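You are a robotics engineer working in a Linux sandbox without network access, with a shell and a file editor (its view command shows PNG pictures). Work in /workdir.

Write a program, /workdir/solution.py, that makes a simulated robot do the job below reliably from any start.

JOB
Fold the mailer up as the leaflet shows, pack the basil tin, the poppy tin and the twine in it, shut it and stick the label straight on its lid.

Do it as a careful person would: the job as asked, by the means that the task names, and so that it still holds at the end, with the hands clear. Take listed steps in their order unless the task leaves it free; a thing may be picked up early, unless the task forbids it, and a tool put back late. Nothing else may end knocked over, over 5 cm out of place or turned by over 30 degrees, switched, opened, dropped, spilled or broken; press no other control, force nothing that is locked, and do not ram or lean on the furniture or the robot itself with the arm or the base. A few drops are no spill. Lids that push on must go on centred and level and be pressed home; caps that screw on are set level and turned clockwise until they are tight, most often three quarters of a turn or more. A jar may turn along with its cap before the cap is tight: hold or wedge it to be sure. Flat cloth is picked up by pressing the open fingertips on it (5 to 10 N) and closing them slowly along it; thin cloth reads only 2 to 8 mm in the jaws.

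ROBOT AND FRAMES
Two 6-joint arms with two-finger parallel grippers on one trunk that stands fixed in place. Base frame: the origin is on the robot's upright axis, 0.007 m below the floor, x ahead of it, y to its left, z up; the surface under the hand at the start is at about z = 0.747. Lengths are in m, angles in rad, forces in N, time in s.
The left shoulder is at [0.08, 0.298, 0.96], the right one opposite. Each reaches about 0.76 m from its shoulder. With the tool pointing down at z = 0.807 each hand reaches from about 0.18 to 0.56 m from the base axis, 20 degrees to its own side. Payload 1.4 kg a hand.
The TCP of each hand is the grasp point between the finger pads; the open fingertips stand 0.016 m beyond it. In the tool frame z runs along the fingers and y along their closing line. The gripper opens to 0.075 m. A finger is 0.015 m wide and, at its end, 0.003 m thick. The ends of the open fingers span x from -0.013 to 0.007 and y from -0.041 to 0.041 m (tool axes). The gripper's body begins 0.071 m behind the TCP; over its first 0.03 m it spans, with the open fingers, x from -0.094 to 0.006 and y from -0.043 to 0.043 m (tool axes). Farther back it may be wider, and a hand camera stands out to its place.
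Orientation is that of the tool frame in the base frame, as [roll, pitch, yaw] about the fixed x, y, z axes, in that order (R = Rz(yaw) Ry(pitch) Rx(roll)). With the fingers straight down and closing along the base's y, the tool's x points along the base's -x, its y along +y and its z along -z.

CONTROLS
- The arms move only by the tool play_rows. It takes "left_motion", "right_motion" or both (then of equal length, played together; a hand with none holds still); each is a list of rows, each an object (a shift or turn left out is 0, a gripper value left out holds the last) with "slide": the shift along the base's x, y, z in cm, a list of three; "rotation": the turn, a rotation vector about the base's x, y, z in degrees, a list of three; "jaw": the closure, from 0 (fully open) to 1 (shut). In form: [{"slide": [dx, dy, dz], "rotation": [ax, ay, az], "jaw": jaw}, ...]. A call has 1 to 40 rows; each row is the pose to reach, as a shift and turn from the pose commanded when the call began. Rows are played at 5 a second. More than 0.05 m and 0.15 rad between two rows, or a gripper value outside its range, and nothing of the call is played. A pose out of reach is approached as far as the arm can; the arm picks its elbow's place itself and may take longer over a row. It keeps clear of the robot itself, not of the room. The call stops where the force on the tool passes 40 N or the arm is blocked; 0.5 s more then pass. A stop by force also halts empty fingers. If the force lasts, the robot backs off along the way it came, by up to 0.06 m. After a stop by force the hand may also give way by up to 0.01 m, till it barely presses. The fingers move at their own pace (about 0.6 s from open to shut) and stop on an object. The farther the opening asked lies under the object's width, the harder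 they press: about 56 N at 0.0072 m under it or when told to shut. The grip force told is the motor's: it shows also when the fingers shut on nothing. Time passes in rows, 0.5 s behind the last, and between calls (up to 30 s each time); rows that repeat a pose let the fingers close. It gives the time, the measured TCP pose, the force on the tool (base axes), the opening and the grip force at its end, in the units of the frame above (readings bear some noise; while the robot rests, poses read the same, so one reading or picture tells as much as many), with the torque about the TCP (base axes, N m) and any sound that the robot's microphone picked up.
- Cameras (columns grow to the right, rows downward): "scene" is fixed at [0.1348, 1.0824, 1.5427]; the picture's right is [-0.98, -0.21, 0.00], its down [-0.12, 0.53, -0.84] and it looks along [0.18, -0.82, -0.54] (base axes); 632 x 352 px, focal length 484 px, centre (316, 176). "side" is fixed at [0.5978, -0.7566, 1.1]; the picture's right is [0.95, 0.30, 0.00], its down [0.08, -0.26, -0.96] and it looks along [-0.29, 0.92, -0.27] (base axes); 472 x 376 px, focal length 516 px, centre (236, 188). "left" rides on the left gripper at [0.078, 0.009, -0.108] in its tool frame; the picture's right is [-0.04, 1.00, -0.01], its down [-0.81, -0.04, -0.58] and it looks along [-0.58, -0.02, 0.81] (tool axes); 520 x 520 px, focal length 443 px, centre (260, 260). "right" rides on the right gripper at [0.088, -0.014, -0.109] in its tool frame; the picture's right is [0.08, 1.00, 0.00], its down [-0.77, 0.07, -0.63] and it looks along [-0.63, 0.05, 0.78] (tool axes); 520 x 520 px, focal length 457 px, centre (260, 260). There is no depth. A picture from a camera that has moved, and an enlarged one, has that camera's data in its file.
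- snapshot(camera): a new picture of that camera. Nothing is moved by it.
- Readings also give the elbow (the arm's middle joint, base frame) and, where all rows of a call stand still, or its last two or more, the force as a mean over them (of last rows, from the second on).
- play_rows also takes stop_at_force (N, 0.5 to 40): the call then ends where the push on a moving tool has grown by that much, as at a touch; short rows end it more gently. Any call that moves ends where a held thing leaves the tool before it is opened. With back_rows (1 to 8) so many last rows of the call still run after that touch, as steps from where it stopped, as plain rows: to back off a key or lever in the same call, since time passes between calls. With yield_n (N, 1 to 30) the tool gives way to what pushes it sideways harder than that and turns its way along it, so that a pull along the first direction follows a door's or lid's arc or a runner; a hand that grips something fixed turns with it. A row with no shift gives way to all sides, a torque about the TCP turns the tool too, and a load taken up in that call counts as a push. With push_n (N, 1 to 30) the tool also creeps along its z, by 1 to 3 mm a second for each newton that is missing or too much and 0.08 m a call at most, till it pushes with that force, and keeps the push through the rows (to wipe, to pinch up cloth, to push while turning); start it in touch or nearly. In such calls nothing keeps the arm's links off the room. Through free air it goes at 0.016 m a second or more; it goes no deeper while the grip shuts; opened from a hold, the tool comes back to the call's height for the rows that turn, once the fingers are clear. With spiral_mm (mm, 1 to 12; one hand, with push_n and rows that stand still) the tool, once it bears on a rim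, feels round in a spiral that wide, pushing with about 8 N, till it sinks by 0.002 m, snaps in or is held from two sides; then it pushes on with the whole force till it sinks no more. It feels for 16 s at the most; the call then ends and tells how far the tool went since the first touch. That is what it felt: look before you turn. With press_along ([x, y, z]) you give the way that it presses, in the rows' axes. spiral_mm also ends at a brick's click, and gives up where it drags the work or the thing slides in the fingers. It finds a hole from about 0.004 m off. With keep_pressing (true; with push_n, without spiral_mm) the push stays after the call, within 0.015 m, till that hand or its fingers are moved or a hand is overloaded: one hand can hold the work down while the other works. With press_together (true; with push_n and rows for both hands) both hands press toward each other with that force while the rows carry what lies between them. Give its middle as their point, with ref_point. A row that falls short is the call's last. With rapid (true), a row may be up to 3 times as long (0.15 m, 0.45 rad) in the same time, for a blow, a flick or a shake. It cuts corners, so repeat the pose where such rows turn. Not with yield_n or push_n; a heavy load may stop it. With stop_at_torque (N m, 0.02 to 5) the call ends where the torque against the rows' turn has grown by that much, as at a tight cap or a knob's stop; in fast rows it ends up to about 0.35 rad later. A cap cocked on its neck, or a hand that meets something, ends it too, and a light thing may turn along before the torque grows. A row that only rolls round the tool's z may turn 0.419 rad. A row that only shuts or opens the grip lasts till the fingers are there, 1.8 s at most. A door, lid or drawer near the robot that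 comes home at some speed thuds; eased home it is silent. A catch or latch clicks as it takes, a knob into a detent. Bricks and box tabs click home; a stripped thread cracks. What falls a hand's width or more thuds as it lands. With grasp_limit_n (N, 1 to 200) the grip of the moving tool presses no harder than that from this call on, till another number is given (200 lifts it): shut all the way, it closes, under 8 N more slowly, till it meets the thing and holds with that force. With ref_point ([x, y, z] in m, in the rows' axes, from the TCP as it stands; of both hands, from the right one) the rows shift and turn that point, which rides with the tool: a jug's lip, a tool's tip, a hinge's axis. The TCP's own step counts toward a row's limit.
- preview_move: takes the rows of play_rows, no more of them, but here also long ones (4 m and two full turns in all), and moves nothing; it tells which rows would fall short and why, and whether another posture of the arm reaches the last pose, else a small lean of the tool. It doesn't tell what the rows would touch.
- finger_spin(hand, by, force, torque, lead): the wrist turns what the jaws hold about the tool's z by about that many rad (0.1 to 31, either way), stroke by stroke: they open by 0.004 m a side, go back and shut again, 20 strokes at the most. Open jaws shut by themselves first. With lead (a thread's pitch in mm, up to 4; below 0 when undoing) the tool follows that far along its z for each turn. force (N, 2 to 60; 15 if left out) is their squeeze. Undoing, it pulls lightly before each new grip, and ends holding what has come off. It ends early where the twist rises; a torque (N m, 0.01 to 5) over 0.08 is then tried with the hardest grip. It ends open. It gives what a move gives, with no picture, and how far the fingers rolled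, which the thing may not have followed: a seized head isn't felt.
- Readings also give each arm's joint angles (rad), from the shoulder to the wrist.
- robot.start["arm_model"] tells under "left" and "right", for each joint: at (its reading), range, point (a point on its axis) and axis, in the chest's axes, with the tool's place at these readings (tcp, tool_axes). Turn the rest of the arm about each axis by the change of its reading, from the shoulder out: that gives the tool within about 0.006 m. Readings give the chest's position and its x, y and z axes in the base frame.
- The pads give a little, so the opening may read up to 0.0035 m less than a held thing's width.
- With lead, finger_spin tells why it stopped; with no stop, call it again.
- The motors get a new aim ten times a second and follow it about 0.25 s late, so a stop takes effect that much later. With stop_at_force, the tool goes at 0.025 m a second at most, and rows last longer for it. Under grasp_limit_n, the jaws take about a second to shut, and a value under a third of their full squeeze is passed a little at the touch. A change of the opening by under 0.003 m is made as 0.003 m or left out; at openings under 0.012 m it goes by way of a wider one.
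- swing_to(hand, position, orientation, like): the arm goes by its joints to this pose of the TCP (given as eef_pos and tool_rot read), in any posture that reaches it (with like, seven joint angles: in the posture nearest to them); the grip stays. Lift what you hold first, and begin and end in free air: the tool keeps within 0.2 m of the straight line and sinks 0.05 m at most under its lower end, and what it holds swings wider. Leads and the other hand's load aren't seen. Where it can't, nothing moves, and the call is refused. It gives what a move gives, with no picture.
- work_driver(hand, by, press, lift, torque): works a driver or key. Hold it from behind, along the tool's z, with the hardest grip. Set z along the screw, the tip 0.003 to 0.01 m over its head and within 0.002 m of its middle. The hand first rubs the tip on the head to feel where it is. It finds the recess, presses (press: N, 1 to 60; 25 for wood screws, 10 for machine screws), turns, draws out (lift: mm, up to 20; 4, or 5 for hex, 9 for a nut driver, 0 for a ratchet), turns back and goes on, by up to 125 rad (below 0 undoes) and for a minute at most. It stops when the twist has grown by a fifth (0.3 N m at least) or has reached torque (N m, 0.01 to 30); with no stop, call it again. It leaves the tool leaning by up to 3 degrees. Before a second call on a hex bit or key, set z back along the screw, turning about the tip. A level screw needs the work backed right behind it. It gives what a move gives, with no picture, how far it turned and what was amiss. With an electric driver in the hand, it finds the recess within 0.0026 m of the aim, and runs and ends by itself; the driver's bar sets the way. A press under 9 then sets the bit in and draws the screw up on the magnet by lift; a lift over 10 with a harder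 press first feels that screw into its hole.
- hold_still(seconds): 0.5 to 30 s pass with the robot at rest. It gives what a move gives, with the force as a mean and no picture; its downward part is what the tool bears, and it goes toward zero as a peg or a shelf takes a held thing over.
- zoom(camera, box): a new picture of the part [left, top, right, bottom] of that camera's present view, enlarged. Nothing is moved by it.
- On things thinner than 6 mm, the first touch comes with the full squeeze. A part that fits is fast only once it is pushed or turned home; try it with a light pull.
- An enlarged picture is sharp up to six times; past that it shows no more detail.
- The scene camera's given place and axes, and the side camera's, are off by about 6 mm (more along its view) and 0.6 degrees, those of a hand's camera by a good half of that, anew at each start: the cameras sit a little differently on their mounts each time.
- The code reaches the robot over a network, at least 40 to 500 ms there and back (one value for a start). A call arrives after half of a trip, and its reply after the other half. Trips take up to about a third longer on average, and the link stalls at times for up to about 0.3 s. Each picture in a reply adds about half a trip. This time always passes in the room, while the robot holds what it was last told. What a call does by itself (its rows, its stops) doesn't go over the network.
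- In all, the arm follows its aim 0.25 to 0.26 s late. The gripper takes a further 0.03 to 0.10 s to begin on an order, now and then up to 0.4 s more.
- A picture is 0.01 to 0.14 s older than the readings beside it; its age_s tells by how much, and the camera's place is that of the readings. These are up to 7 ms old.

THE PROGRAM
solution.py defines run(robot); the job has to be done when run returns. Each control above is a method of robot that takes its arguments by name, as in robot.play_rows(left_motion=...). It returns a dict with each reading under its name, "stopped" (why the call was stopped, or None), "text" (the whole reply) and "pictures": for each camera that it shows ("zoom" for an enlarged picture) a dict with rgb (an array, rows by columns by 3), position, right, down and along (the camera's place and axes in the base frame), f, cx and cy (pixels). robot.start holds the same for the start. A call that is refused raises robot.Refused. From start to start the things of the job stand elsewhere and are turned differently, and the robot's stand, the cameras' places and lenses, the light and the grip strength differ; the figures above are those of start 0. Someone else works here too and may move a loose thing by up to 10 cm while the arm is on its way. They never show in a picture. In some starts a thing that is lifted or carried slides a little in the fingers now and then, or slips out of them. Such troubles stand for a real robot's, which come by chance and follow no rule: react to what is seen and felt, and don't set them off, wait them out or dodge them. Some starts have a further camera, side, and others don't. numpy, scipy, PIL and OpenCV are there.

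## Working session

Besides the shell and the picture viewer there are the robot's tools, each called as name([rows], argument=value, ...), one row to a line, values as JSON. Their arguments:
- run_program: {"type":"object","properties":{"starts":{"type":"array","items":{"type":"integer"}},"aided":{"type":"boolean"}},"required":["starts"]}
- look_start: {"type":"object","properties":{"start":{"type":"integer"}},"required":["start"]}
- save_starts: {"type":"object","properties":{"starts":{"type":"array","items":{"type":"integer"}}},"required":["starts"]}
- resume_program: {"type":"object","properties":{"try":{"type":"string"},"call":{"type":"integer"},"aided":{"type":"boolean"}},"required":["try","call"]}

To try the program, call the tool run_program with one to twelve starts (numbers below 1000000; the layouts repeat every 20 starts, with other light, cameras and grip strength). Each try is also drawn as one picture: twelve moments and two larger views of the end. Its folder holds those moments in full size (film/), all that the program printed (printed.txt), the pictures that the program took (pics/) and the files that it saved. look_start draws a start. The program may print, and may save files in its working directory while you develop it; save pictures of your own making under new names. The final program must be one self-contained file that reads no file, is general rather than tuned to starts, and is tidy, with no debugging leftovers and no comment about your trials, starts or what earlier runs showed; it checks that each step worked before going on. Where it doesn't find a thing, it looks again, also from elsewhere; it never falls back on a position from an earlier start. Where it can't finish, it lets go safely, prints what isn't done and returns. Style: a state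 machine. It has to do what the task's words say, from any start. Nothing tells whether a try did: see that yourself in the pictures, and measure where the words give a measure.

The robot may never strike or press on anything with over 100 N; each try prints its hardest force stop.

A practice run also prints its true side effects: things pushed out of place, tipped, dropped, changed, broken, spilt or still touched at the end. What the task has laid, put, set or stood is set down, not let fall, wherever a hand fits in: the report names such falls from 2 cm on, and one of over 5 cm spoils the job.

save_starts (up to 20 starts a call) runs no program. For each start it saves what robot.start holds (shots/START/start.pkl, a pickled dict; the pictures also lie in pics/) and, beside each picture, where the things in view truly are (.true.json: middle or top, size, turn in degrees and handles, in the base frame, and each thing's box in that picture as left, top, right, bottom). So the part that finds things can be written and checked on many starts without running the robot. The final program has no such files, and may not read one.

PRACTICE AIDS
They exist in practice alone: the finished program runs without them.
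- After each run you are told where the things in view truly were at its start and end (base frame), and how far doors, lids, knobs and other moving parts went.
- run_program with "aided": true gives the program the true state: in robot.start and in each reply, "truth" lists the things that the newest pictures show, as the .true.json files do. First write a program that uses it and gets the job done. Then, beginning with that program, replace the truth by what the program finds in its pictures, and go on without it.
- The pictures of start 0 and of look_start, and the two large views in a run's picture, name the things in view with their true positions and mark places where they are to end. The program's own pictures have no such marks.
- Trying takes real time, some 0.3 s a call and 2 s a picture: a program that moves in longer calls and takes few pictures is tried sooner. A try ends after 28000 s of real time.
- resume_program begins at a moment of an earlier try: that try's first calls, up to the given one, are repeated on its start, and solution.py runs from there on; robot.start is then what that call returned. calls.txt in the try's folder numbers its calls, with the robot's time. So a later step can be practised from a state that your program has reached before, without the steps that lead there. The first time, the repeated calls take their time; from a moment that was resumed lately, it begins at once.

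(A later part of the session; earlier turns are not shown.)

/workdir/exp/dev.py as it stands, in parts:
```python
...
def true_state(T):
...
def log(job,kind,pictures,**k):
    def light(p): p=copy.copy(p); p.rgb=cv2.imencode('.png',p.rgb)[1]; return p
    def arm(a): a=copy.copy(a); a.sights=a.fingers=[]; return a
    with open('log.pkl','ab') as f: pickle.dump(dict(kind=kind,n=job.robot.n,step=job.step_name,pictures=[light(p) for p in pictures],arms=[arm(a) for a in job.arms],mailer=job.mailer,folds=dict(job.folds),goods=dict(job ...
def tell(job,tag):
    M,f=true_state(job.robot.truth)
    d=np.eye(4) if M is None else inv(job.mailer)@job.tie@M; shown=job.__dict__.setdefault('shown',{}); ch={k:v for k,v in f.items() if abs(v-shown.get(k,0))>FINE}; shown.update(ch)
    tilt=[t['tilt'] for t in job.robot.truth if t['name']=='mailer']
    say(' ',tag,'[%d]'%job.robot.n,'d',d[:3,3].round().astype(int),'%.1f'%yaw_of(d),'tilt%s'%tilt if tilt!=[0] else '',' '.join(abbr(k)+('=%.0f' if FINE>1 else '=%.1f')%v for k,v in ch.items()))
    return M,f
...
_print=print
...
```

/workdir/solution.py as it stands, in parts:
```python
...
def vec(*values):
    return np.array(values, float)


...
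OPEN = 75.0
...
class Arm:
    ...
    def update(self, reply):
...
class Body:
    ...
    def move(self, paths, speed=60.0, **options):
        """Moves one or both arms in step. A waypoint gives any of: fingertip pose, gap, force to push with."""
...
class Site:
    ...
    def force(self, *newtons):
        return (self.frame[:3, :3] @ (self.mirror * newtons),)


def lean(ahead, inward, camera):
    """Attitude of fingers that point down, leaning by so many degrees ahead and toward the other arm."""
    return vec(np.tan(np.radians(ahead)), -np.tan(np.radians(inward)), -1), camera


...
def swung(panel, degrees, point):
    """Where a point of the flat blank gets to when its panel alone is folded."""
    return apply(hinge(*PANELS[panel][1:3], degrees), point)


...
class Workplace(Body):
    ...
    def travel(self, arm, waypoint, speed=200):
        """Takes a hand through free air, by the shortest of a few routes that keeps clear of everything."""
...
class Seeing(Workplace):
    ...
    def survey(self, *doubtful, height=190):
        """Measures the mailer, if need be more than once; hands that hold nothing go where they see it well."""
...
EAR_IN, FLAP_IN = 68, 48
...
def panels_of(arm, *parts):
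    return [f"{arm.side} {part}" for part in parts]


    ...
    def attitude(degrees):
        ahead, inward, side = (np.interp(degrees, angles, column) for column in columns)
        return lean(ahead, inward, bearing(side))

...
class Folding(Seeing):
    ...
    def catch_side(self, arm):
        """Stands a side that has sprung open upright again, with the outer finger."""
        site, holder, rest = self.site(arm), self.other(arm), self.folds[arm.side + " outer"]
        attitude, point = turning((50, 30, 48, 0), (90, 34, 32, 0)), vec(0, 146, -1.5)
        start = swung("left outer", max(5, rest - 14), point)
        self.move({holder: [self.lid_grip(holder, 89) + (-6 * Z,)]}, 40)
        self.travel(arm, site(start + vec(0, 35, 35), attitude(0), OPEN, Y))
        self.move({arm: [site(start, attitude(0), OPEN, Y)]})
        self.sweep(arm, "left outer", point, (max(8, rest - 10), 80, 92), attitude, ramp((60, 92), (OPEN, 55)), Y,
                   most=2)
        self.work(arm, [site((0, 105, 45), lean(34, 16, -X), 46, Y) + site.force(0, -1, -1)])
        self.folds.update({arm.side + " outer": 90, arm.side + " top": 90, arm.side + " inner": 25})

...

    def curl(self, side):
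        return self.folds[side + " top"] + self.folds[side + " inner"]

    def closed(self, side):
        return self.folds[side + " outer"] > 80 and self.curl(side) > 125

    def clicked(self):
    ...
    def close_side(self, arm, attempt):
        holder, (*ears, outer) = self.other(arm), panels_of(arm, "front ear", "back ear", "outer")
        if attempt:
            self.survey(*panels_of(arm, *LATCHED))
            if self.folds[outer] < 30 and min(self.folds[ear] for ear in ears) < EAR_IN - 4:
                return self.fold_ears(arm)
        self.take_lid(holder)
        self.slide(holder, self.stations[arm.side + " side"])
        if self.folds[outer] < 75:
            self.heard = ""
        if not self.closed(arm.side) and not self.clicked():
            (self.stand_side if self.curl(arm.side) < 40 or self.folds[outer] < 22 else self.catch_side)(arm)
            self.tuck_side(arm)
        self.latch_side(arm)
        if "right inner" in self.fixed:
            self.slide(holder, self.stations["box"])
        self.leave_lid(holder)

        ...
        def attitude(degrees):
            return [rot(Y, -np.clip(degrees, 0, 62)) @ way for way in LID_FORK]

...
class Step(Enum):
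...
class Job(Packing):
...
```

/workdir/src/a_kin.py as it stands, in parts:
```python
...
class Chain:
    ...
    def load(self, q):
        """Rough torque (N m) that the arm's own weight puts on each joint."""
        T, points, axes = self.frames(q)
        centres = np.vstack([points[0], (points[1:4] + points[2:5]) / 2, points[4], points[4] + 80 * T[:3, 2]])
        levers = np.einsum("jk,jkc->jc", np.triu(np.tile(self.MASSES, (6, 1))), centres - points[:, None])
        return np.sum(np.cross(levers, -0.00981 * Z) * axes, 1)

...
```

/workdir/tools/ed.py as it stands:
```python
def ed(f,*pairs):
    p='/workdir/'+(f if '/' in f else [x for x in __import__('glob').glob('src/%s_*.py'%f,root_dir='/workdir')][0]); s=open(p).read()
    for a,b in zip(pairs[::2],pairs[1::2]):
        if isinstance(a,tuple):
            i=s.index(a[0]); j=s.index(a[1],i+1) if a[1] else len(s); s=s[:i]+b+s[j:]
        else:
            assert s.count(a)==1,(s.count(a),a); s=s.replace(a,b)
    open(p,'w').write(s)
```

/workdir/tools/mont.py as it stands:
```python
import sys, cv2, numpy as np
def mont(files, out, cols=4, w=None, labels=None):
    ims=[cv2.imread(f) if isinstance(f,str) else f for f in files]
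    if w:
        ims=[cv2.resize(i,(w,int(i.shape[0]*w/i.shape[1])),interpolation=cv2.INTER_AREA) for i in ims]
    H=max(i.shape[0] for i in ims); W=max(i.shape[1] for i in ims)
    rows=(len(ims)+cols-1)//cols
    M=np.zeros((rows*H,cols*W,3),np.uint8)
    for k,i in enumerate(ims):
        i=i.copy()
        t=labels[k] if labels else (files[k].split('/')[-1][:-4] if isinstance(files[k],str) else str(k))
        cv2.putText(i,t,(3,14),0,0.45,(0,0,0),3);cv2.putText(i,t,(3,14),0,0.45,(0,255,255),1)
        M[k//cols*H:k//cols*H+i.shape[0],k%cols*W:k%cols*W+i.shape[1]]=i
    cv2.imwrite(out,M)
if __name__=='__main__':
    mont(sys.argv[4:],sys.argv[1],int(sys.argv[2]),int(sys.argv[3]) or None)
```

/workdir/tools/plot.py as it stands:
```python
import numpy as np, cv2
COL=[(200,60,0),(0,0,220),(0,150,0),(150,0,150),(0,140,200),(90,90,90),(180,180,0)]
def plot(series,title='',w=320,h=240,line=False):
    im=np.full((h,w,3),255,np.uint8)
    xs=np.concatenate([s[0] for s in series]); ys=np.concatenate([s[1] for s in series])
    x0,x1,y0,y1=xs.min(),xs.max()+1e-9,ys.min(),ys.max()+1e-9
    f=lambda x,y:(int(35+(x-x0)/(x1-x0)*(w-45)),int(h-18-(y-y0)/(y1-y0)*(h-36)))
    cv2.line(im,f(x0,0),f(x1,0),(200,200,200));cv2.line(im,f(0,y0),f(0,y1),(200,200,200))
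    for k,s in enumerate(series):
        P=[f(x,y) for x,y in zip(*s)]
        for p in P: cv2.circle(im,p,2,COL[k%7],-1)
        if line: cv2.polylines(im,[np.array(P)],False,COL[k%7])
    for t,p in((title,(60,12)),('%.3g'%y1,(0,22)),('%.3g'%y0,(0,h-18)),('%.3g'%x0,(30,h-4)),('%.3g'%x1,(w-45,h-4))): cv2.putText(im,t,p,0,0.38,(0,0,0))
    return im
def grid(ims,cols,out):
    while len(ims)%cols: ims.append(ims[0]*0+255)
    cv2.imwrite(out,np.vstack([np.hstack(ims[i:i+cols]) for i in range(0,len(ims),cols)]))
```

```bash
cd /workdir; cat > /tmp/c.py <<'E'
exec(open('/workdir/tools/load.py').read()); exec(open('/workdir/exp/dev.py').read())
import glob
from collections import Counter
C=Counter()
for r in sorted(glob.glob('runs/*_start*/log.pkl')):
    if int(r[5:8])<72: continue
    f=open(r,'rb'); out=[]; odd=False
    while 1:
        try: e=pickle.load(f)
        except Exception: break
        if e['kind']!='measure' or not e['step'].endswith('SIDE'): continue
        s=e['step'][:-5].lower()
        if s+' inner' in e.get('fixed',()): continue
        M,t=true_state(e['truth']); ff=e['fit'][1]
        g=lambda d:[d.get(s+' '+k,np.nan) for k in('outer','top','inner')]
        a,b=g(ff),g(t)
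        if a[0]<8 and a[1]+a[2]<20: continue
        kind=('up' if a[0]>80 else 'sprung' if a[0]>22 else 'flat', a[1]+a[2]>125, 'n/a' if np.isnan(b[1]+b[2]) else b[1]+b[2]>125)
        C[kind]+=1
        if kind[0]=='up' and (not kind[1] or kind[2]==False) or kind[0]=='flat' or abs(a[0]-b[0])>10: odd=True
        out.append('%s%d %.0f,%.0f,%.0f/%.0f,%.0f,%.0f'%(s[0],e['n'],*a,*b))
    if odd: _print(r[5:-8],' | '.join(out[:9]))
_print(C)
E
python3 /tmp/c.py 2>&1 | cut -c1-330; grep -h -B1 -A3 "held thing left" runs/09*/trace.txt runs/10*/trace.txt | grep -A3 -B1 "drawn" | cut -c1-150 | head -70
```

```text
Traceback (most recent call last):
  File "/tmp/c.py", line 14, in <module>
    M,t=true_state(e['truth']); ff=e['fit'][1]
                                   ~^^^^^^^
KeyError: 'fit'
  [453] ['stopped in row 2 (right hand): the held thing left the tool']
    drawn 8.6 49 [2. 1. 1.]
  fit [462] 0.83 moved 5 9 1.8 RO=89 RT=37 RI=74 | err -2.2 -1.4 -0.4 
  fit [468] 0.85 moved 17 2 3.9  | err 1.2 -0.1 -0.0 RT=38/79 RFE=74/90 RI=74/100
--
--
  [392] ['stopped in row 1 (left hand): the held thing left the tool']
    drawn 8.4 46 [ 2. -0.  1.]
  fit [401] 0.85 moved -7 -6 -0.2 LO=90 LT=76 LI=99 | err 2.1 1.2 0.1 LT=76/70 LFE=77/90
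    unsettled [405] [ 3. -6.  2.] [ 3. -4.  2.] q [-0.7  0.5  1.9  0.5  0.1  1. ] lag [-11.  25.   6.  21. -24. -12.] F [ 0. -0.  1.]
--
--
  [466] ['stopped in row 1 (right hand): the held thing left the tool']
    drawn 8.7 49 [ 3. -1.  2.]
  fit [475] 0.84 moved -5 6 -0.4 RO=90 RT=84 RI=99 | err 0.2 -0.5 -0.2 
  [480] ['heard: click, click']
--
--
  [461] ['stopped in row 11 (right hand): the held thing left the tool']
    drawn 8.6 44 [ 6. -3.  5.]
  [465] ["right hand row 6 (row 6: the arm would meet the robot's body; short by 0.008 m and 0.035 rad)"]
  [468] ["right hand row 3 (row 3: the arm would meet the robot's body; short by 0.016 m and 0.052 rad)"]
--
--
  [450] ['stopped in row 1 (left hand): the held thing left the tool']
    drawn 8.4 47 [4. 1. 2.]
  fit [459] 0.93 moved -7 -4 -0.8 LO=49 LT=39 LI=74 | err -0.5 -0.3 -0.2 LI=74/64 LT=39/46
  fit [465] 0.96 moved -3 3 -1.8 B=70 | err 0.7 -0.8 -0.4 LI=73/64 LT=38/46 LFE=74/81
--
--
  [352] ['stopped in row 11 (left hand): the held thing left the tool']
    drawn 8.5 43 [ 5. -0.  3.]
  fit [361] 0.87 moved -6 -7 -0.8 LO=90 LT=79 LI=99 | err 0.4 -0.2 0.0 LT=79/70
    drawn 8.8 16 [ 3. -0.  2.]
--
  pinched 40.5 of 45.8 [653] d [-1  0  0] 0.0  Fl=116 L=15 B=91 LBE=90 LI=86 LW=103 LO=90 LT=94 RW=96 LFE=90 F=89
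  [656] ['stopped in row 1 (right hand): the held thing left the tool']
--
  [380] ['stopped in row 2 (left hand): the held thing left the tool']
    drawn 8.6 51 [ 2. -1.  1.]
  fit [389] 0.84 moved -3 -2 -0.9 LO=90 LT=86 LI=102 | err 0.7 0.7 0.0 LT=86/75
  [395] ['heard: click, click']
--
--
    again 37.3
    drawn 36.6 52 [2. 2. 1.]
  [505] ['stopped in row 10 (right hand): the held thing left the tool']
  fit [512] 0.49 moved -11 -15 13.8 RO=58 RI=50 | err -3.2 -4.0 1.4 B=82/89 RI=50/5
  fit [517] 0.41 moved 1 -3 4.7 LW=0 RO=67 RI=34 RW=9 | err -1.8 -7.1 6.1 LW=0/18 B=82/89 RI=34/5
--
  [928] ['stopped in row 1 (right hand): the held thing left the tool']
    drawn 8.6 21 [2. 1. 1.]
  fit [937] 0.75 moved -3 -2 1.2 LW=11 | err -1.3 4.8 0.1 LW=11/18 RI=63/71
  fit [943] 0.95 moved 14 -2 -1.7 LW=18 | err 1.6 0.9 0.1 RFE=74/85
--
--
  [400] ['stopped in row 1 (left hand): the held thing left the tool']
    drawn 8.6 45 [ 3. -0.  2.]
  fit [409] 0.85 moved -10 -6 -1.1 LO=90 LT=76 LI=99 | err 2.1 -1.2 -0.1 
  [414] ['heard: click, click']
--
--
  [474] ['stopped in row 1 (left hand): the held thing left the tool']
    drawn 8.5 44 [3. 2. 1.]
  fit [483] 0.83 moved -0 -4 -0.1 B=86 LO=93 LT=81 LI=99 | err 3.3 1.8 0.1 
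  [489] ['heard: click, click']
--
--
  [528] ['stopped in row 3 (right hand): the held thing left the tool']
    drawn 8.6 43 [1. 3. 1.]
```

```bash
cd /workdir; sed -i "s/if e\['kind'\]!='measure' or/if e['kind']!='measure' or 'fit' not in e or/" /tmp/c.py; python3 /tmp/c.py 2>&1 | cut -c1-420
```

```text
074_start19 l532 112,20,1/51,34,70 | l535 115,17,-1/51,34,70
074_start6 l418 108,20,5/50,38,64 | l423 50,38,72/50,38,64 | l452 51,36,65/50,38,64 | l459 53,35,65/50,38,64 | l465 54,34,61/50,38,64 | l476 47,39,66/nan,38,64 | l496 48,48,59/nan,38,68 | l502 49,47,58/51,38,68
075_start117 l444 87,79,98/nan,56,46 | l461 15,30,73/nan,nan,50 | l467 13,33,75/13,56,50 | l477 14,31,73/nan,nan,50 | l499 8,7,74/nan,nan,40 | l503 8,9,71/nan,nan,40 | l509 7,11,73/7,44,40 | l519 8,11,72/nan,nan,40 | l538 12,35,70/nan,nan,50
076_start100 l470 93,37,69/nan,75,nan | l476 93,37,69/90,75,104 | l484 95,39,70/nan,75,nan | l490 94,39,70/nan,75,nan | l496 93,39,70/nan,75,nan | l511 91,80,99/nan,78,nan | r554 48,37,80/nan,nan,nan | r560 47,38,80/50,55,60 | r568 46,38,80/nan,nan,nan
076_start112 l407 49,90,27/nan,56,60 | l413 49,88,26/52,56,59 | l421 48,89,27/nan,56,59 | l427 49,87,26/nan,56,59 | l445 48,86,32/nan,55,63 | l451 49,84,31/51,54,62 | l461 49,84,31/nan,54,62 | l476 94,36,78/nan,76,nan | l482 93,35,79/90,76,102
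076_start118 l451 95,28,74/nan,70,nan | l457 95,28,75/90,70,108 | l467 94,29,76/nan,70,nan | l482 94,28,77/nan,79,nan | l488 95,28,78/90,79,100 | l496 95,28,77/nan,79,nan | l502 95,27,77/nan,79,nan | r551 92,80,99/nan,nan,nan | r570 90,76,99/nan,nan,nan
080_start112 l412 50,67,90/nan,56,40 | l418 50,69,90/51,56,40 | l426 49,67,90/nan,56,40 | l432 48,66,89/nan,56,40 | l452 91,65,89/nan,71,nan | l475 86,64,89/42,56,54
081_start126 l406 48,38,71/nan,43,65 | l412 48,38,71/50,43,65 | l422 47,38,70/nan,43,64 | l458 90,43,75/nan,73,nan | l464 90,43,75/90,72,106 | l474 91,42,74/nan,72,nan | l510 49,32,78/nan,43,65 | l516 49,31,78/51,43,65 | l524 50,35,81/nan,43,65
081_start134 l460 91,82,23/nan,74,nan | l466 90,81,23/90,75,104 | l474 91,82,24/nan,75,nan | l510 92,84,99/nan,77,nan | r552 91,76,99/nan,nan,nan
092_start212 l415 91,80,99/nan,74,nan | r462 89,37,74/nan,nan,nan | r468 91,38,74/90,79,100 | r478 91,38,74/nan,nan,nan
092_start213 l401 90,76,99/nan,70,nan | l425 48,22,99/nan,53,65 | l431 47,21,98/51,51,64 | l441 46,20,97/nan,51,64 | l460 90,80,99/nan,70,nan | l484 84,80,99/39,53,58 | l494 82,80,99/nan,53,58 | l498 81,79,99/nan,53,58 | l522 81,79,99/39,53,57
092_start220 l434 91,80,99/nan,70,nan | l473 90,80,99/nan,80,nan | r549 2,1,50/nan,nan,nan | r555 2,1,50/nan,nan,0 | r563 1,1,50/nan,nan,nan | r579 0,4,34/nan,nan,nan | r585 2,3,34/nan,nan,-2 | r595 1,4,34/nan,nan,nan | r615 1,17,43/nan,nan,nan
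092_start222 l450 90,80,99/nan,70,nan | l474 89,80,99/nan,70,nan | l535 91,80,99/41,53,61 | l545 88,80,99/nan,53,61 | l549 87,80,99/nan,53,61 | l573 91,80,99/40,53,61 | l579 38,40,75/40,53,61 | l589 37,42,76/nan,53,61 | l605 90,88,99/nan,76,nan
094_start220 r524 5,25,-0/nan,nan,nan | r527 12,9,2/nan,nan,nan | r532 10,11,5/nan,1,1
098_start214 l449 51,9,6/49,45,1 | l454 53,-2,44/49,45,1 | l460 50,1,47/49,45,1 | l465 52,-0,45/49,45,1 | l470 51,0,46/49,45,1 | l480 48,-1,45/nan,45,1 | l484 49,-1,44/45,45,1 | l490 51,-2,43/45,45,1 | l506 52,2,47/nan,50,2
098_start225 l395 93,89,9/nan,74,nan | l401 90,89,9/90,75,104 | l406 90,87,10/90,75,104 | l416 93,89,13/nan,75,nan | l432 93,81,99/nan,77,nan
098_start230 l439 93,40,70/nan,76,nan | l445 91,40,70/90,77,102 | l450 91,52,71/90,77,102 | l460 91,52,71/nan,77,nan
098_start232 l389 90,86,102/nan,75,nan | r445 57,8,77/nan,nan,nan | r449 51,7,77/nan,nan,8 | r455 48,7,77/nan,58,8 | r460 46,6,76/nan,58,8 | r465 41,-1,67/nan,58,8 | r475 41,-5,62/nan,nan,nan | r481 41,-2,65/nan,nan,8 | r487 42,-3,65/nan,nan,8
106_start251 l390 91,82,99/nan,78,nan | r434 49,89,19/nan,nan,nan | r440 48,88,19/51,56,54 | r445 48,88,20/51,56,54 | r455 48,88,21/nan,nan,nan | r474 91,93,25/nan,nan,nan | r480 90,93,25/90,70,108 | r485 90,93,25/90,70,108 | r493 90,92,24/nan,nan,nan
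Counter({('sprung', np.False_, False): 181, ('up', np.True_, 'n/a'): 153, ('sprung', np.False_, 'n/a'): 58, ('flat', np.False_, 'n/a'): 32, ('up', np.False_, 'n/a'): 26, ('up', np.True_, False): 19, ('up', np.True_, True): 16, ('up', np.False_, True): 13, ('flat', np.False_, False): 4, ('sprung', np.True_, False): 4, ('up', np.False_, False): 3})
```

```bash
cd /workdir; grep -n "curl\|closed(" src/*.py; cat mk; python3 - <<'E'
exec(open('tools/ed.py').read())
ed('g','''    def curl(self, side):
        return self.folds[side + " top"] + self.folds[side + " inner"]

    def closed(self, side):
        return self.folds[side + " outer"] > 80 and self.curl(side) > 125
''','''    def curled(self, side):
        """Whether a side has been rolled over already; one that lies flat may look a little so."""
        least = 70 if self.folds[side + " outer"] < 22 else 40
        return self.folds[side + " top"] + self.folds[side + " inner"] > least

    def closed(self, side):
        """The inner wall is hidden, but the outer one stays upright only if it has caught."""
        return 80 < self.folds[side + " outer"] < 103
''',
'''            if self.folds[outer] < 30 and min(self.folds[ear] for ear in ears) < EAR_IN - 4:
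''','''            flat = self.folds[outer] < 30 and not self.curled(arm.side)
            if flat and min(self.folds[ear] for ear in ears) < EAR_IN - 4:
''',
'''(self.stand_side if self.curl(arm.side) < 40 or self.folds[outer] < 22 else self.catch_side)(arm)''',
'''(self.catch_side if self.curled(arm.side) else self.stand_side)(arm)''',
'''        self.travel(arm, site(start + vec(0, 35, 35), attitude(0), OPEN, Y))
        self.move({arm: [site(start, attitude(0), OPEN, Y)]})
''','''        beside = start + vec(0, 22, np.interp(rest, (20, 40), (2, 22)))
        self.travel(arm, site(start + vec(0, 35, 35), attitude(0), OPEN, Y))
        self.move({arm: [site(place, attitude(0), OPEN, Y) for place in (beside, start)]})
''')
E
cat > exp/flatten.py <<'E'
_pinch=Job.pinch_side
def pinch_side(job,arm,gap):
    if job.attempts[Step[arm.side.upper()+'_SIDE']]: return _pinch(job,arm,gap)
    site,att=job.site(arm),lean(34,0,-X)
    job.move({arm:[site((0,104,30),att,13)+(0*Z,),13.,13.]},30)
    job.move({arm:[site((0,112,40),att,40),site((-10,125,100),att,60)]},60)
    job.survey(*panels_of(arm,"outer","top","inner")); tell(job,'sprung')
    if job.closed(arm.side): return
    site,up=job.site(arm),lean(12,5,Y); a=job.folds[arm.side+' outer']
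    P=lambda d:swung('left outer',d,(0,156,14))
    job.travel(arm,site(P(a)+35*Z,up,30))
    job.move({arm:[site(P(a),up,30)]+[site(P(d),up,30)+site.force(0,1.5*np.sin(np.radians(d)),-f) for d,f in((40,1),(25,2),(10,3),(0,4))]},30)
    job.move({arm:[0*Z,site(P(0)+vec(0,20,90),up,30)]},60)
    job.folds.update({arm.side+" outer":90,arm.side+" top":80,arm.side+" inner":99})
Job.pinch_side=pinch_side
E
E=flatten ./mk "STOP='BASIL'; TRIES={'LEFT_SIDE':6,'RIGHT_SIDE':6}"; tail -3 solution.py
```

```text
src/g_fold.py:365:    def curl(self, side):
src/g_fold.py:368:    def closed(self, side):
src/g_fold.py:369:        return self.folds[side + " outer"] > 80 and self.curl(side) > 125
src/g_fold.py:386:            if not self.closed(arm.side):
src/g_fold.py:409:        if not self.closed(arm.side) and not self.clicked():
src/g_fold.py:410:            (self.stand_side if self.curl(arm.side) < 40 or self.folds[outer] < 22 else self.catch_side)(arm)
#!/bin/bash
cd /workdir; cat src/*.py exp/dev.py > solution.py; echo "$*" >> solution.py; [ -n "$E" ] && cat exp/$E.py >> solution.py; python3 -m py_compile solution.py; date
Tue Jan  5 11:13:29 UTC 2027
    job.move({arm:[0*Z,site(P(0)+vec(0,20,90),up,30)]},60)
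    job.folds.update({arm.side+" outer":90,arm.side+" top":80,arm.side+" inner":99})
Job.pinch_side=pinch_side
```

run_program(starts=[316,296,277,270,272,274], aided=true)

```text
start 316: the program ran to its end; ended at 1374 s after 651 calls; force stops 0; side effects: none; picture: runs/109_start316/film.png
truly, at the start (base frame, m): mailer middle [0.346, 0.18, 0.742], turned -94.0 degrees; basil tin middle [0.514, 0.418, 0.749], turned -172.0 degrees; mailer inside top [0.35, 0.18, 0.743], turned -94.0 degrees; poppy tin middle [0.342, 0.429, 0.749], turned -162.0 degrees; twine middle [0.35, 0.486, 0.751], turned -178.0 degrees; label middle [0.477, -0.143, 0.816], turned -106.0 degrees; mailer right front ear middle [0.257, 0.063, 0.742], turned to -0.0 degrees (shut 90.0, open 0.0); mailer right wall top middle [0.334, 0.019, 0.742], turned to 0.0 degrees (shut 90.0, open 0.0); mailer right inner wall middle [0.332, -0.011, 0.742], turned to 0.0 degrees (shut 90.0, open 0.0); mailer right outer wall middle [0.336, 0.05, 0.742], turned to -0.0 degrees (shut 90.0, open 0.0); mailer right back ear middle [0.417, 0.051, 0.742], turned to 0.0 degrees (shut 90.0, open 0.0); mailer front wall middle [0.265, 0.186, 0.742], turned to -0.0 degrees (shut 90.0, open 0.0); mailer left front ear middle [0.275, 0.309, 0.742], turned to -0.0 degrees (shut 90.0, open 0.0); mailer left outer wall middle [0.355, 0.311, 0.742], turned to -0.0 degrees (shut 90.0, open 0.0); mailer left wall top middle [0.358, 0.342, 0.742], turned to 0.0 degrees (shut 90.0, open 0.0); mailer left inner wall middle [0.36, 0.372, 0.742], turned to 0.0 degrees (shut 90.0, open 0.0)
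truly, at the end (base frame, m): mailer middle [0.392, 0.101, 0.742], turned -99.0 degrees; basil tin middle [0.349, 0.518, 0.749], turned -172.0 degrees; mailer inside top [0.396, 0.1, 0.743], turned -99.0 degrees; poppy tin middle [0.558, 0.487, 0.749], turned 123.0 degrees; twine middle [0.456, 0.517, 0.751], turned -179.0 degrees; label middle [0.477, -0.143, 0.816], turned -106.0 degrees; mailer left inner wall middle [0.409, 0.212, 0.801], turned to 67.6 degrees (shut 90.0, open 0.0); mailer left wall top middle [0.413, 0.237, 0.788], turned to 40.5 degrees (shut 90.0, open 0.0); mailer left lid wing middle [0.487, 0.199, 0.847], turned to 13.5 degrees (shut 90.0, open 0.0); mailer right lid wing middle [0.457, -0.023, 0.846], turned to 0.1 degrees (shut 90.0, open 0.0); mailer right front ear middle [0.341, 0.002, 0.771], turned to 76.6 degrees (shut 90.0, open 0.0); mailer left front ear middle [0.374, 0.208, 0.771], turned to 81.1 degrees (shut 90.0, open 0.0); mailer left outer wall middle [0.41, 0.22, 0.763], turned to 50.6 degrees (shut 90.0, open 0.0); mailer left back ear middle [0.446, 0.196, 0.774], turned to 83.8 degrees (shut 90.0, open 0.0); mailer right back ear middle [0.414, -0.008, 0.774], turned to 80.2 degrees (shut 90.0, open 0.0); mailer right wall top middle [0.367, -0.059, 0.743], turned to -0.0 degrees (shut 90.0, open 0.0)
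truly, parts that move: mailer right front ear turns from 90 (shut) to 0 (open) degrees: -0 at the start, -51.5 to 143.8 on the way, 76.6 at the end; mailer right wall top turns from 90 (shut) to 0 (open) degrees: 0 at the start, -0.3 to 3.2 on the way, -0 at the end; mailer right inner wall turns from 90 (shut) to 0 (open) degrees: 0 at the start, -0.1 to 3.7 on the way, 0 at the end; mailer right outer wall turns from 90 (shut) to 0 (open) degrees: -0 at the start, -0.1 to 4.8 on the way, 0.9 at the end; mailer right back ear turns from 90 (shut) to 0 (open) degrees: 0 at the start, -3.9 to 151.3 on the way, 80.2 at the end; mailer front wall turns from 90 (shut) to 0 (open) degrees: -0 at the start, -0 to 153.6 on the way, 83 at the end; mailer left front ear turns from 90 (shut) to 0 (open) degrees: -0 at the start, -51.5 to 152.2 on the way, 81.1 at the end; mailer left outer wall turns from 90 (shut) to 0 (open) degrees: -0 at the start, -0.3 to 93.6 on the way, 50.6 at the end
FIND CLEAR3 SQUARE LIFT2 FRONT BACK RIGHT_EARS LEFT_EARS LEFT_SIDE7

start 296: the program ran to its end; ended at 1472 s after 755 calls; force stops 5, the hardest at 44 N; side effects: none; picture: runs/109_start296/film.png
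truly, at the start (base frame, m): mailer middle [0.346, 0.18, 0.742], turned -94.0 degrees; basil tin middle [0.514, 0.418, 0.749], turned -172.0 degrees; mailer inside top [0.35, 0.18, 0.743], turned -94.0 degrees; poppy tin middle [0.342, 0.429, 0.749], turned -162.0 degrees; twine middle [0.35, 0.486, 0.751], turned -178.0 degrees; label middle [0.477, -0.143, 0.816], turned -106.0 degrees; mailer left inner wall middle [0.36, 0.372, 0.742], turned to 0.0 degrees (shut 90.0, open 0.0); mailer right front ear middle [0.257, 0.063, 0.742], turned to -0.0 degrees (shut 90.0, open 0.0); mailer left wall top middle [0.358, 0.342, 0.742], turned to 0.0 degrees (shut 90.0, open 0.0); mailer right wall top middle [0.334, 0.019, 0.742], turned to 0.0 degrees (shut 90.0, open 0.0); mailer right outer wall middle [0.336, 0.05, 0.742], turned to -0.0 degrees (shut 90.0, open 0.0); mailer right inner wall middle [0.332, -0.011, 0.742], turned to 0.0 degrees (shut 90.0, open 0.0); mailer left outer wall middle [0.355, 0.311, 0.742], turned to -0.0 degrees (shut 90.0, open 0.0); mailer left front ear middle [0.275, 0.309, 0.742], turned to -0.0 degrees (shut 90.0, open 0.0); mailer left back ear middle [0.435, 0.298, 0.742], turned to 0.0 degrees (shut 90.0, open 0.0); mailer right back ear middle [0.417, 0.051, 0.742], turned to 0.0 degrees (shut 90.0, open 0.0)
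truly, at the end (base frame, m): mailer middle [0.394, 0.116, 0.742], turned -102.0 degrees; basil tin middle [0.559, 0.501, 0.749], turned -171.0 degrees; mailer inside top [0.398, 0.116, 0.743], turned -102.0 degrees; poppy tin middle [0.455, 0.529, 0.749], turned 123.0 degrees; twine middle [0.351, 0.53, 0.751], turned -178.0 degrees; label middle [0.477, -0.143, 0.816], turned -106.0 degrees; mailer left lid wing middle [0.467, 0.215, 0.85], turned to 13.7 degrees (shut 90.0, open 0.0); mailer right lid wing middle [0.426, -0.005, 0.85], turned to 0.1 degrees (shut 90.0, open 0.0); mailer right inner wall middle [0.366, -0.018, 0.788], turned to 57.4 degrees (shut 90.0, open 0.0); mailer left wall top middle [0.414, 0.215, 0.798], turned to 80.7 degrees (shut 90.0, open 0.0); mailer right front ear middle [0.341, 0.02, 0.769], turned to 76.6 degrees (shut 90.0, open 0.0); mailer left front ear middle [0.383, 0.221, 0.769], turned to 89.5 degrees (shut 90.0, open 0.0); mailer right wall top middle [0.363, -0.036, 0.765], turned to 55.8 degrees (shut 90.0, open 0.0); mailer left outer wall middle [0.415, 0.218, 0.77], turned to 89.5 degrees (shut 90.0, open 0.0); mailer left inner wall middle [0.413, 0.211, 0.771], turned to 98.5 degrees (shut 90.0, open 0.0); mailer tuck flap middle [0.451, 0.105, 0.926], turned to 0.2 degrees (shut 90.0, open 0.0)
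truly, parts that move: mailer left inner wall turns from 90 (shut) to 0 (open) degrees: 0 at the start, 0 to 110.8 on the way, 98.5 at the end; mailer right front ear turns from 90 (shut) to 0 (open) degrees: -0 at the start, -72.9 to 144.5 on the way, 76.6 at the end; mailer left wall top turns from 90 (shut) to 0 (open) degrees: 0 at the start, -0.1 to 95 on the way, 80.7 at the end; mailer right wall top turns from 90 (shut) to 0 (open) degrees: 0 at the start, -0.3 to 98.5 on the way, 55.8 at the end; mailer right outer wall turns from 90 (shut) to 0 (open) degrees: -0 at the start, -0.1 to 90.5 on the way, 21.2 at the end; mailer right inner wall turns from 90 (shut) to 0 (open) degrees: 0 at the start, -0.1 to 103 on the way, 57.4 at the end; mailer left outer wall turns from 90 (shut) to 0 (open) degrees: -0 at the start, -0.1 to 91.5 on the way, 89.5 at the end; mailer left front ear turns from 90 (shut) to 0 (open) degrees: -0 at the start, -72.9 to 149.4 on the way, 89.5 at the end
Trouble in closing the right side: a move was stopped: stopped in row 5 (right hand): the force on the tool passed its limit at 40 N (the readings are from after the stop); the commanded pose is now the measured one
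Trouble in closing the right side: a move was stopped: stopped in row 5 (right hand): the force on the tool passed its limit at 40 N (the readings are from after the stop); the commanded pose is now the measured one
Trouble in closing the right side: a move was stopped: stopped in row 5 (right hand): the force on the tool passed its limit at 40 N (the readings are from after the stop); the commanded pose is now the measured one
Trouble in closing the right side: a move was stopped: stopped in row 5 (right hand): the force on the tool passed its limit at 40 N (the readings are from after the stop); the commanded pose is now the measured one
Trouble in closing the right side: a move was stopped: stopped in row 5 (right hand): the force on the tool passed its limit at 44 N (the readings are from after the stop); the commanded pose is now the measured one
FIND CLEAR3 SQUARE LIFT2 FRONT BACK RIGHT_EARS LEFT_EARS LEFT_SIDE3 RIGHT_SIDE7

start 277: the program ran to its end; ended at 1159 s after 592 calls; force stops 1, the hardest at 40 N; side effects: none; picture: runs/109_start277/film.png
truly, at the start (base frame, m): mailer middle [0.401, -0.01, 0.748], turned -109.0 degrees; basil tin middle [0.497, 0.281, 0.756], turned -75.0 degrees; mailer inside top [0.405, -0.011, 0.749], turned -109.0 degrees; poppy tin middle [0.445, 0.327, 0.756], turned -100.0 degrees; twine middle [0.657, 0.223, 0.757], turned 59.0 degrees; label middle [0.535, -0.274, 0.821], turned -63.0 degrees; mailer right front ear middle [0.284, -0.1, 0.748], turned to -0.0 degrees (shut 90.0, open 0.0); mailer right outer wall middle [0.358, -0.133, 0.748], turned to -0.0 degrees (shut 90.0, open 0.0); mailer right wall top middle [0.347, -0.162, 0.748], turned to 0.0 degrees (shut 90.0, open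 0.0); mailer front wall middle [0.324, 0.017, 0.748], turned to -0.0 degrees (shut 90.0, open 0.0); mailer right inner wall middle [0.337, -0.191, 0.748], turned to 0.0 degrees (shut 90.0, open 0.0); mailer right back ear middle [0.436, -0.153, 0.748], turned to 0.0 degrees (shut 90.0, open 0.0); mailer back wall middle [0.478, -0.037, 0.748], turned to -0.0 degrees (shut 90.0, open 0.0); mailer left front ear middle [0.366, 0.133, 0.748], turned to -0.0 degrees (shut 90.0, open 0.0); mailer right lid wing middle [0.517, -0.169, 0.748], turned to 0.0 degrees (shut 90.0, open 0.0); mailer left outer wall middle [0.444, 0.114, 0.748], turned to -0.0 degrees (shut 90.0, open 0.0)
truly, at the end (base frame, m): mailer middle [0.395, 0.002, 0.748], turned -90.0 degrees; basil tin middle [0.53, 0.346, 0.756], turned -150.0 degrees; mailer inside top [0.399, 0.002, 0.749], turned -90.0 degrees; poppy tin middle [0.424, 0.375, 0.756], turned -100.0 degrees; twine middle [0.494, 0.436, 0.757], turned 59.0 degrees; label middle [0.535, -0.274, 0.821], turned -63.0 degrees; mailer left lid wing middle [0.445, 0.113, 0.856], turned to 16.1 degrees (shut 90.0, open 0.0); mailer right lid wing middle [0.451, -0.11, 0.856], turned to 0.1 degrees (shut 90.0, open 0.0); mailer right wall top middle [0.395, -0.099, 0.803], turned to 79.9 degrees (shut 90.0, open 0.0); mailer left wall top middle [0.395, 0.102, 0.803], turned to 79.1 degrees (shut 90.0, open 0.0); mailer right front ear middle [0.365, -0.099, 0.774], turned to 89.5 degrees (shut 90.0, open 0.0); mailer left front ear middle [0.364, 0.102, 0.774], turned to 89.5 degrees (shut 90.0, open 0.0); mailer right outer wall middle [0.395, -0.102, 0.775], turned to 89.6 degrees (shut 90.0, open 0.0); mailer right inner wall middle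 [0.395, -0.095, 0.777], turned to 99.2 degrees (shut 90.0, open 0.0); mailer left outer wall middle [0.395, 0.105, 0.775], turned to 89.6 degrees (shut 90.0, open 0.0); mailer left inner wall middle [0.395, 0.098, 0.777], turned to 100.0 degrees (shut 90.0, open 0.0)
truly, parts that move: mailer right front ear turns from 90 (shut) to 0 (open) degrees: -0 at the start, -75.8 to 142.8 on the way, 89.5 at the end; mailer right outer wall turns from 90 (shut) to 0 (open) degrees: -0 at the start, -0 to 90.5 on the way, 89.6 at the end; mailer right wall top turns from 90 (shut) to 0 (open) degrees: 0 at the start, -0.3 to 99.5 on the way, 79.9 at the end; mailer front wall turns from 90 (shut) to 0 (open) degrees: -0 at the start, -0 to 160.4 on the way, 89 at the end; mailer right inner wall turns from 90 (shut) to 0 (open) degrees: 0 at the start, 0 to 106.6 on the way, 99.2 at the end; mailer right back ear turns from 90 (shut) to 0 (open) degrees: 0 at the start, -2.9 to 150.5 on the way, 89.5 at the end; mailer back wall turns from 90 (shut) to 0 (open) degrees: -0 at the start, -0 to 89.3 on the way, 89.3 at the end; mailer left front ear turns from 90 (shut) to 0 (open) degrees: -0 at the start, -75.8 to 145.7 on the way, 89.5 at the end
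Trouble in closing the right side: a move was stopped: stopped in row 5 (right hand): the force on the tool passed its limit at 40 N (the readings are from after the stop); the commanded pose is now the measured one
FIND CLEAR3 SQUARE LIFT2 FRONT BACK RIGHT_EARS LEFT_EARS LEFT_SIDE2 RIGHT_SIDE3 BASIL

start 270: the program ran to its end; ended at 1617 s after 738 calls; force stops 0; side effects: none; picture: runs/109_start270/film.png
truly, at the start (base frame, m): mailer middle [0.388, 0.016, 0.733], turned -75.0 degrees; basil tin middle [0.21, 0.276, 0.741], turned -141.0 degrees; mailer inside top [0.392, 0.017, 0.735], turned -75.0 degrees; poppy tin middle [0.58, 0.314, 0.741], turned -111.0 degrees; twine middle [0.401, 0.288, 0.742], turned 75.0 degrees; label middle [0.481, -0.292, 0.807], turned -66.0 degrees; mailer left inner wall middle [0.337, 0.201, 0.733], turned to 0.0 degrees (shut 90.0, open 0.0); mailer left wall top middle [0.345, 0.172, 0.733], turned to 0.0 degrees (shut 90.0, open 0.0); mailer left outer wall middle [0.353, 0.142, 0.733], turned to -0.0 degrees (shut 90.0, open 0.0); mailer left back ear middle [0.433, 0.156, 0.733], turned to 0.0 degrees (shut 90.0, open 0.0); mailer left front ear middle [0.278, 0.113, 0.733], turned to -0.0 degrees (shut 90.0, open 0.0); mailer left lid wing middle [0.515, 0.166, 0.733], turned to 0.0 degrees (shut 90.0, open 0.0); label feeder middle [0.518, -0.276, 0.769], turned -66.0 degrees; mailer back wall middle [0.467, 0.037, 0.733], turned to -0.0 degrees (shut 90.0, open 0.0); mailer front wall middle [0.31, -0.006, 0.733], turned to -0.0 degrees (shut 90.0, open 0.0); mailer lid middle [0.544, 0.058, 0.733], turned to -0.0 degrees (shut 90.0, open 0.0)
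truly, at the end (base frame, m): mailer middle [0.375, -0.015, 0.733], turned -91.0 degrees; basil tin middle [0.21, 0.276, 0.741], turned -141.0 degrees; mailer inside top [0.379, -0.015, 0.735], turned -91.0 degrees; poppy tin middle [0.544, 0.335, 0.741], turned -111.0 degrees; twine middle [0.443, 0.364, 0.742], turned 75.0 degrees; label middle [0.481, -0.292, 0.807], turned -66.0 degrees; mailer left inner wall middle [0.378, 0.139, 0.789], turned to 25.9 degrees (shut 90.0, open 0.0); mailer left lid wing middle [0.454, 0.095, 0.839], turned to 17.9 degrees (shut 90.0, open 0.0); mailer right lid wing middle [0.456, -0.128, 0.838], turned to 0.1 degrees (shut 90.0, open 0.0); mailer left front ear middle [0.341, 0.089, 0.763], turned to 81.7 degrees (shut 90.0, open 0.0); mailer right front ear middle [0.337, -0.119, 0.763], turned to 78.1 degrees (shut 90.0, open 0.0); mailer left wall top middle [0.378, 0.14, 0.759], turned to 43.9 degrees (shut 90.0, open 0.0); mailer left outer wall middle [0.377, 0.114, 0.744], turned to 24.0 degrees (shut 90.0, open 0.0); mailer right back ear middle [0.412, -0.119, 0.765], turned to 81.3 degrees (shut 90.0, open 0.0); mailer left back ear middle [0.417, 0.091, 0.765], turned to 74.1 degrees (shut 90.0, open 0.0); mailer right wall top middle [0.372, -0.177, 0.734], turned to -0.0 degrees (shut 90.0, open 0.0)
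truly, parts that move: mailer left inner wall turns from 90 (shut) to 0 (open) degrees: 0 at the start, -3.5 to 104.8 on the way, 25.9 at the end; mailer left wall top turns from 90 (shut) to 0 (open) degrees: 0 at the start, -0.1 to 87.8 on the way, 43.9 at the end; mailer left outer wall turns from 90 (shut) to 0 (open) degrees: -0 at the start, -0.1 to 93.7 on the way, 24 at the end; mailer left back ear turns from 90 (shut) to 0 (open) degrees: 0 at the start, -2.9 to 153.9 on the way, 74.1 at the end; mailer left front ear turns from 90 (shut) to 0 (open) degrees: -0 at the start, -49.7 to 153.8 on the way, 81.7 at the end; mailer left lid wing turns from 90 (shut) to 0 (open) degrees: 0 at the start, 0 to 41.5 on the way, 17.9 at the end; mailer back wall turns from 90 (shut) to 0 (open) degrees: -0 at the start, -0 to 87.4 on the way, 81.4 at the end; mailer front wall turns from 90 (shut) to 0 (open) degrees: -0 at the start, -0 to 153 on the way, 78.6 at the end
Trouble in making room beside the blank: the basil tin is not to be seen
FIND CLEAR3 SQUARE LIFT2 FRONT BACK RIGHT_EARS LEFT_EARS LEFT_SIDE7

start 272: the program ran to its end; ended at 1420 s after 703 calls; force stops 0; side effects: none; picture: runs/109_start272/film.png
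truly, at the start (base frame, m): mailer middle [0.28, -0.038, 0.741], turned -94.0 degrees; basil tin middle [0.48, 0.193, 0.748], turned -18.0 degrees; mailer inside top [0.284, -0.038, 0.742], turned -94.0 degrees; poppy tin middle [0.599, 0.181, 0.748], turned -43.0 degrees; twine middle [0.672, 0.34, 0.749], turned -25.0 degrees; label middle [0.513, -0.249, 0.814], turned -114.0 degrees; mailer back wall middle [0.361, -0.044, 0.741], turned to -0.0 degrees (shut 90.0, open 0.0); mailer right back ear middle [0.351, -0.167, 0.741], turned to 0.0 degrees (shut 90.0, open 0.0); mailer right outer wall middle [0.27, -0.169, 0.741], turned to -0.0 degrees (shut 90.0, open 0.0); mailer lid middle [0.441, -0.05, 0.741], turned to -0.0 degrees (shut 90.0, open 0.0); mailer right wall top middle [0.268, -0.199, 0.741], turned to 0.0 degrees (shut 90.0, open 0.0); mailer front wall middle [0.199, -0.032, 0.741], turned to -0.0 degrees (shut 90.0, open 0.0); mailer right lid wing middle [0.434, -0.161, 0.741], turned to 0.0 degrees (shut 90.0, open 0.0); mailer right front ear middle [0.191, -0.156, 0.741], turned to -0.0 degrees (shut 90.0, open 0.0); mailer right inner wall middle [0.266, -0.23, 0.741], turned to 0.0 degrees (shut 90.0, open 0.0); mailer left back ear middle [0.369, 0.079, 0.741], turned to 0.0 degrees (shut 90.0, open 0.0)
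truly, at the end (base frame, m): mailer middle [0.385, -0.02, 0.741], turned -90.0 degrees; basil tin middle [0.525, 0.357, 0.748], turned -19.0 degrees; mailer inside top [0.389, -0.02, 0.742], turned -90.0 degrees; poppy tin middle [0.418, 0.388, 0.748], turned -43.0 degrees; twine middle [0.672, 0.34, 0.749], turned -25.0 degrees; label middle [0.513, -0.249, 0.814], turned -114.0 degrees; mailer left lid wing middle [0.435, 0.091, 0.849], turned to 15.6 degrees (shut 90.0, open 0.0); mailer right lid wing middle [0.44, -0.133, 0.849], turned to 0.0 degrees (shut 90.0, open 0.0); mailer right wall top middle [0.385, -0.121, 0.796], turned to 80.2 degrees (shut 90.0, open 0.0); mailer left wall top middle [0.385, 0.08, 0.796], turned to 79.6 degrees (shut 90.0, open 0.0); mailer right front ear middle [0.354, -0.12, 0.767], turned to 89.5 degrees (shut 90.0, open 0.0); mailer left front ear middle [0.354, 0.08, 0.767], turned to 89.5 degrees (shut 90.0, open 0.0); mailer right outer wall middle [0.385, -0.124, 0.768], turned to 89.6 degrees (shut 90.0, open 0.0); mailer right inner wall middle [0.385, -0.117, 0.77], turned to 99.0 degrees (shut 90.0, open 0.0); mailer left outer wall middle [0.385, 0.083, 0.768], turned to 89.6 degrees (shut 90.0, open 0.0); mailer left inner wall middle [0.385, 0.076, 0.77], turned to 99.5 degrees (shut 90.0, open 0.0)
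truly, parts that move: mailer back wall turns from 90 (shut) to 0 (open) degrees: -0 at the start, -0 to 92.2 on the way, 89.1 at the end; mailer right back ear turns from 90 (shut) to 0 (open) degrees: 0 at the start, -3.5 to 154.5 on the way, 89.5 at the end; mailer right outer wall turns from 90 (shut) to 0 (open) degrees: -0 at the start, -0.1 to 90.5 on the way, 89.6 at the end; mailer lid turns from 90 (shut) to 0 (open) degrees: -0 at the start, -1.7 to 9.9 on the way, 0.3 at the end; mailer right wall top turns from 90 (shut) to 0 (open) degrees: 0 at the start, -0.3 to 99.4 on the way, 80.2 at the end; mailer front wall turns from 90 (shut) to 0 (open) degrees: -0 at the start, -0 to 161 on the way, 88.1 at the end; mailer right lid wing turns from 90 (shut) to 0 (open) degrees: 0 at the start, 0 to 0 on the way, 0 at the end; mailer right front ear turns from 90 (shut) to 0 (open) degrees: -0 at the start, -78 to 144.1 on the way, 89.5 at the end
FIND CLEAR2 SQUARE LIFT2 FRONT BACK RIGHT_EARS LEFT_EARS LEFT_SIDE3 RIGHT_SIDE2 BASIL

start 274: the program ran to its end; ended at 1363 s after 586 calls; force stops 0; side effects: none; picture: runs/109_start274/film.png
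truly, at the start (base frame, m): mailer middle [0.384, 0.048, 0.733], turned -81.0 degrees; basil tin middle [0.427, 0.345, 0.74], turned -116.0 degrees; mailer inside top [0.388, 0.049, 0.734], turned -81.0 degrees; poppy tin middle [0.471, 0.236, 0.74], turned 139.0 degrees; twine middle [0.628, 0.292, 0.741], turned 84.0 degrees; label middle [0.534, -0.232, 0.806], turned -71.0 degrees; mailer left inner wall middle [0.354, 0.238, 0.733], turned to 0.0 degrees (shut 90.0, open 0.0); mailer left wall top middle [0.358, 0.208, 0.733], turned to 0.0 degrees (shut 90.0, open 0.0); mailer left outer wall middle [0.363, 0.177, 0.733], turned to -0.0 degrees (shut 90.0, open 0.0); mailer left front ear middle [0.285, 0.158, 0.733], turned to -0.0 degrees (shut 90.0, open 0.0); mailer left back ear middle [0.444, 0.183, 0.733], turned to 0.0 degrees (shut 90.0, open 0.0); mailer front wall middle [0.303, 0.035, 0.733], turned to 0.0 degrees (shut 90.0, open 0.0); mailer left lid wing middle [0.526, 0.184, 0.733], turned to 0.0 degrees (shut 90.0, open 0.0); mailer back wall middle [0.464, 0.061, 0.733], turned to -0.0 degrees (shut 90.0, open 0.0); mailer lid middle [0.543, 0.073, 0.733], turned to -0.0 degrees (shut 90.0, open 0.0); label feeder middle [0.572, -0.219, 0.769], turned -71.0 degrees
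truly, at the end (base frame, m): mailer middle [0.402, 0.004, 0.733], turned -93.0 degrees; basil tin middle [0.468, 0.39, 0.74], turned -115.0 degrees; mailer inside top [0.406, 0.003, 0.734], turned -93.0 degrees; poppy tin middle [0.363, 0.42, 0.74], turned 121.0 degrees; twine middle [0.569, 0.389, 0.741], turned 85.0 degrees; label middle [0.534, -0.232, 0.806], turned -71.0 degrees; mailer left lid wing middle [0.457, 0.112, 0.841], turned to 15.5 degrees (shut 90.0, open 0.0); mailer right lid wing middle [0.45, -0.111, 0.841], turned to 0.0 degrees (shut 90.0, open 0.0); mailer right wall top middle [0.396, -0.096, 0.789], turned to 80.5 degrees (shut 90.0, open 0.0); mailer left wall top middle [0.408, 0.104, 0.789], turned to 80.1 degrees (shut 90.0, open 0.0); mailer left front ear middle [0.377, 0.105, 0.759], turned to 89.5 degrees (shut 90.0, open 0.0); mailer right front ear middle [0.366, -0.095, 0.759], turned to 89.5 degrees (shut 90.0, open 0.0); mailer right outer wall middle [0.396, -0.1, 0.761], turned to 89.6 degrees (shut 90.0, open 0.0); mailer left outer wall middle [0.408, 0.107, 0.761], turned to 89.6 degrees (shut 90.0, open 0.0); mailer left inner wall middle [0.407, 0.1, 0.762], turned to 99.0 degrees (shut 90.0, open 0.0); mailer right inner wall middle [0.397, -0.093, 0.762], turned to 98.7 degrees (shut 90.0, open 0.0)
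truly, parts that move: mailer left inner wall turns from 90 (shut) to 0 (open) degrees: 0 at the start, 0 to 107.7 on the way, 99 at the end; mailer left wall top turns from 90 (shut) to 0 (open) degrees: 0 at the start, -0.1 to 98.5 on the way, 80.1 at the end; mailer left outer wall turns from 90 (shut) to 0 (open) degrees: -0 at the start, -0.1 to 91.8 on the way, 89.6 at the end; mailer left front ear turns from 90 (shut) to 0 (open) degrees: -0 at the start, -77.5 to 146.8 on the way, 89.5 at the end; mailer left back ear turns from 90 (shut) to 0 (open) degrees: 0 at the start, -3.5 to 157.7 on the way, 89.5 at the end; mailer front wall turns from 90 (shut) to 0 (open) degrees: 0 at the start, 0 to 160.8 on the way, 89 at the end; mailer left lid wing turns from 90 (shut) to 0 (open) degrees: 0 at the start, 0 to 41.3 on the way, 15.5 at the end; mailer back wall turns from 90 (shut) to 0 (open) degrees: -0 at the start, -0 to 92.5 on the way, 89.7 at the end
Trouble in making room beside the blank: the poppy tin has moved
FIND CLEAR4 SQUARE LIFT2 FRONT BACK RIGHT_EARS LEFT_EARS LEFT_SIDE2 RIGHT_SIDE2 BASIL
```

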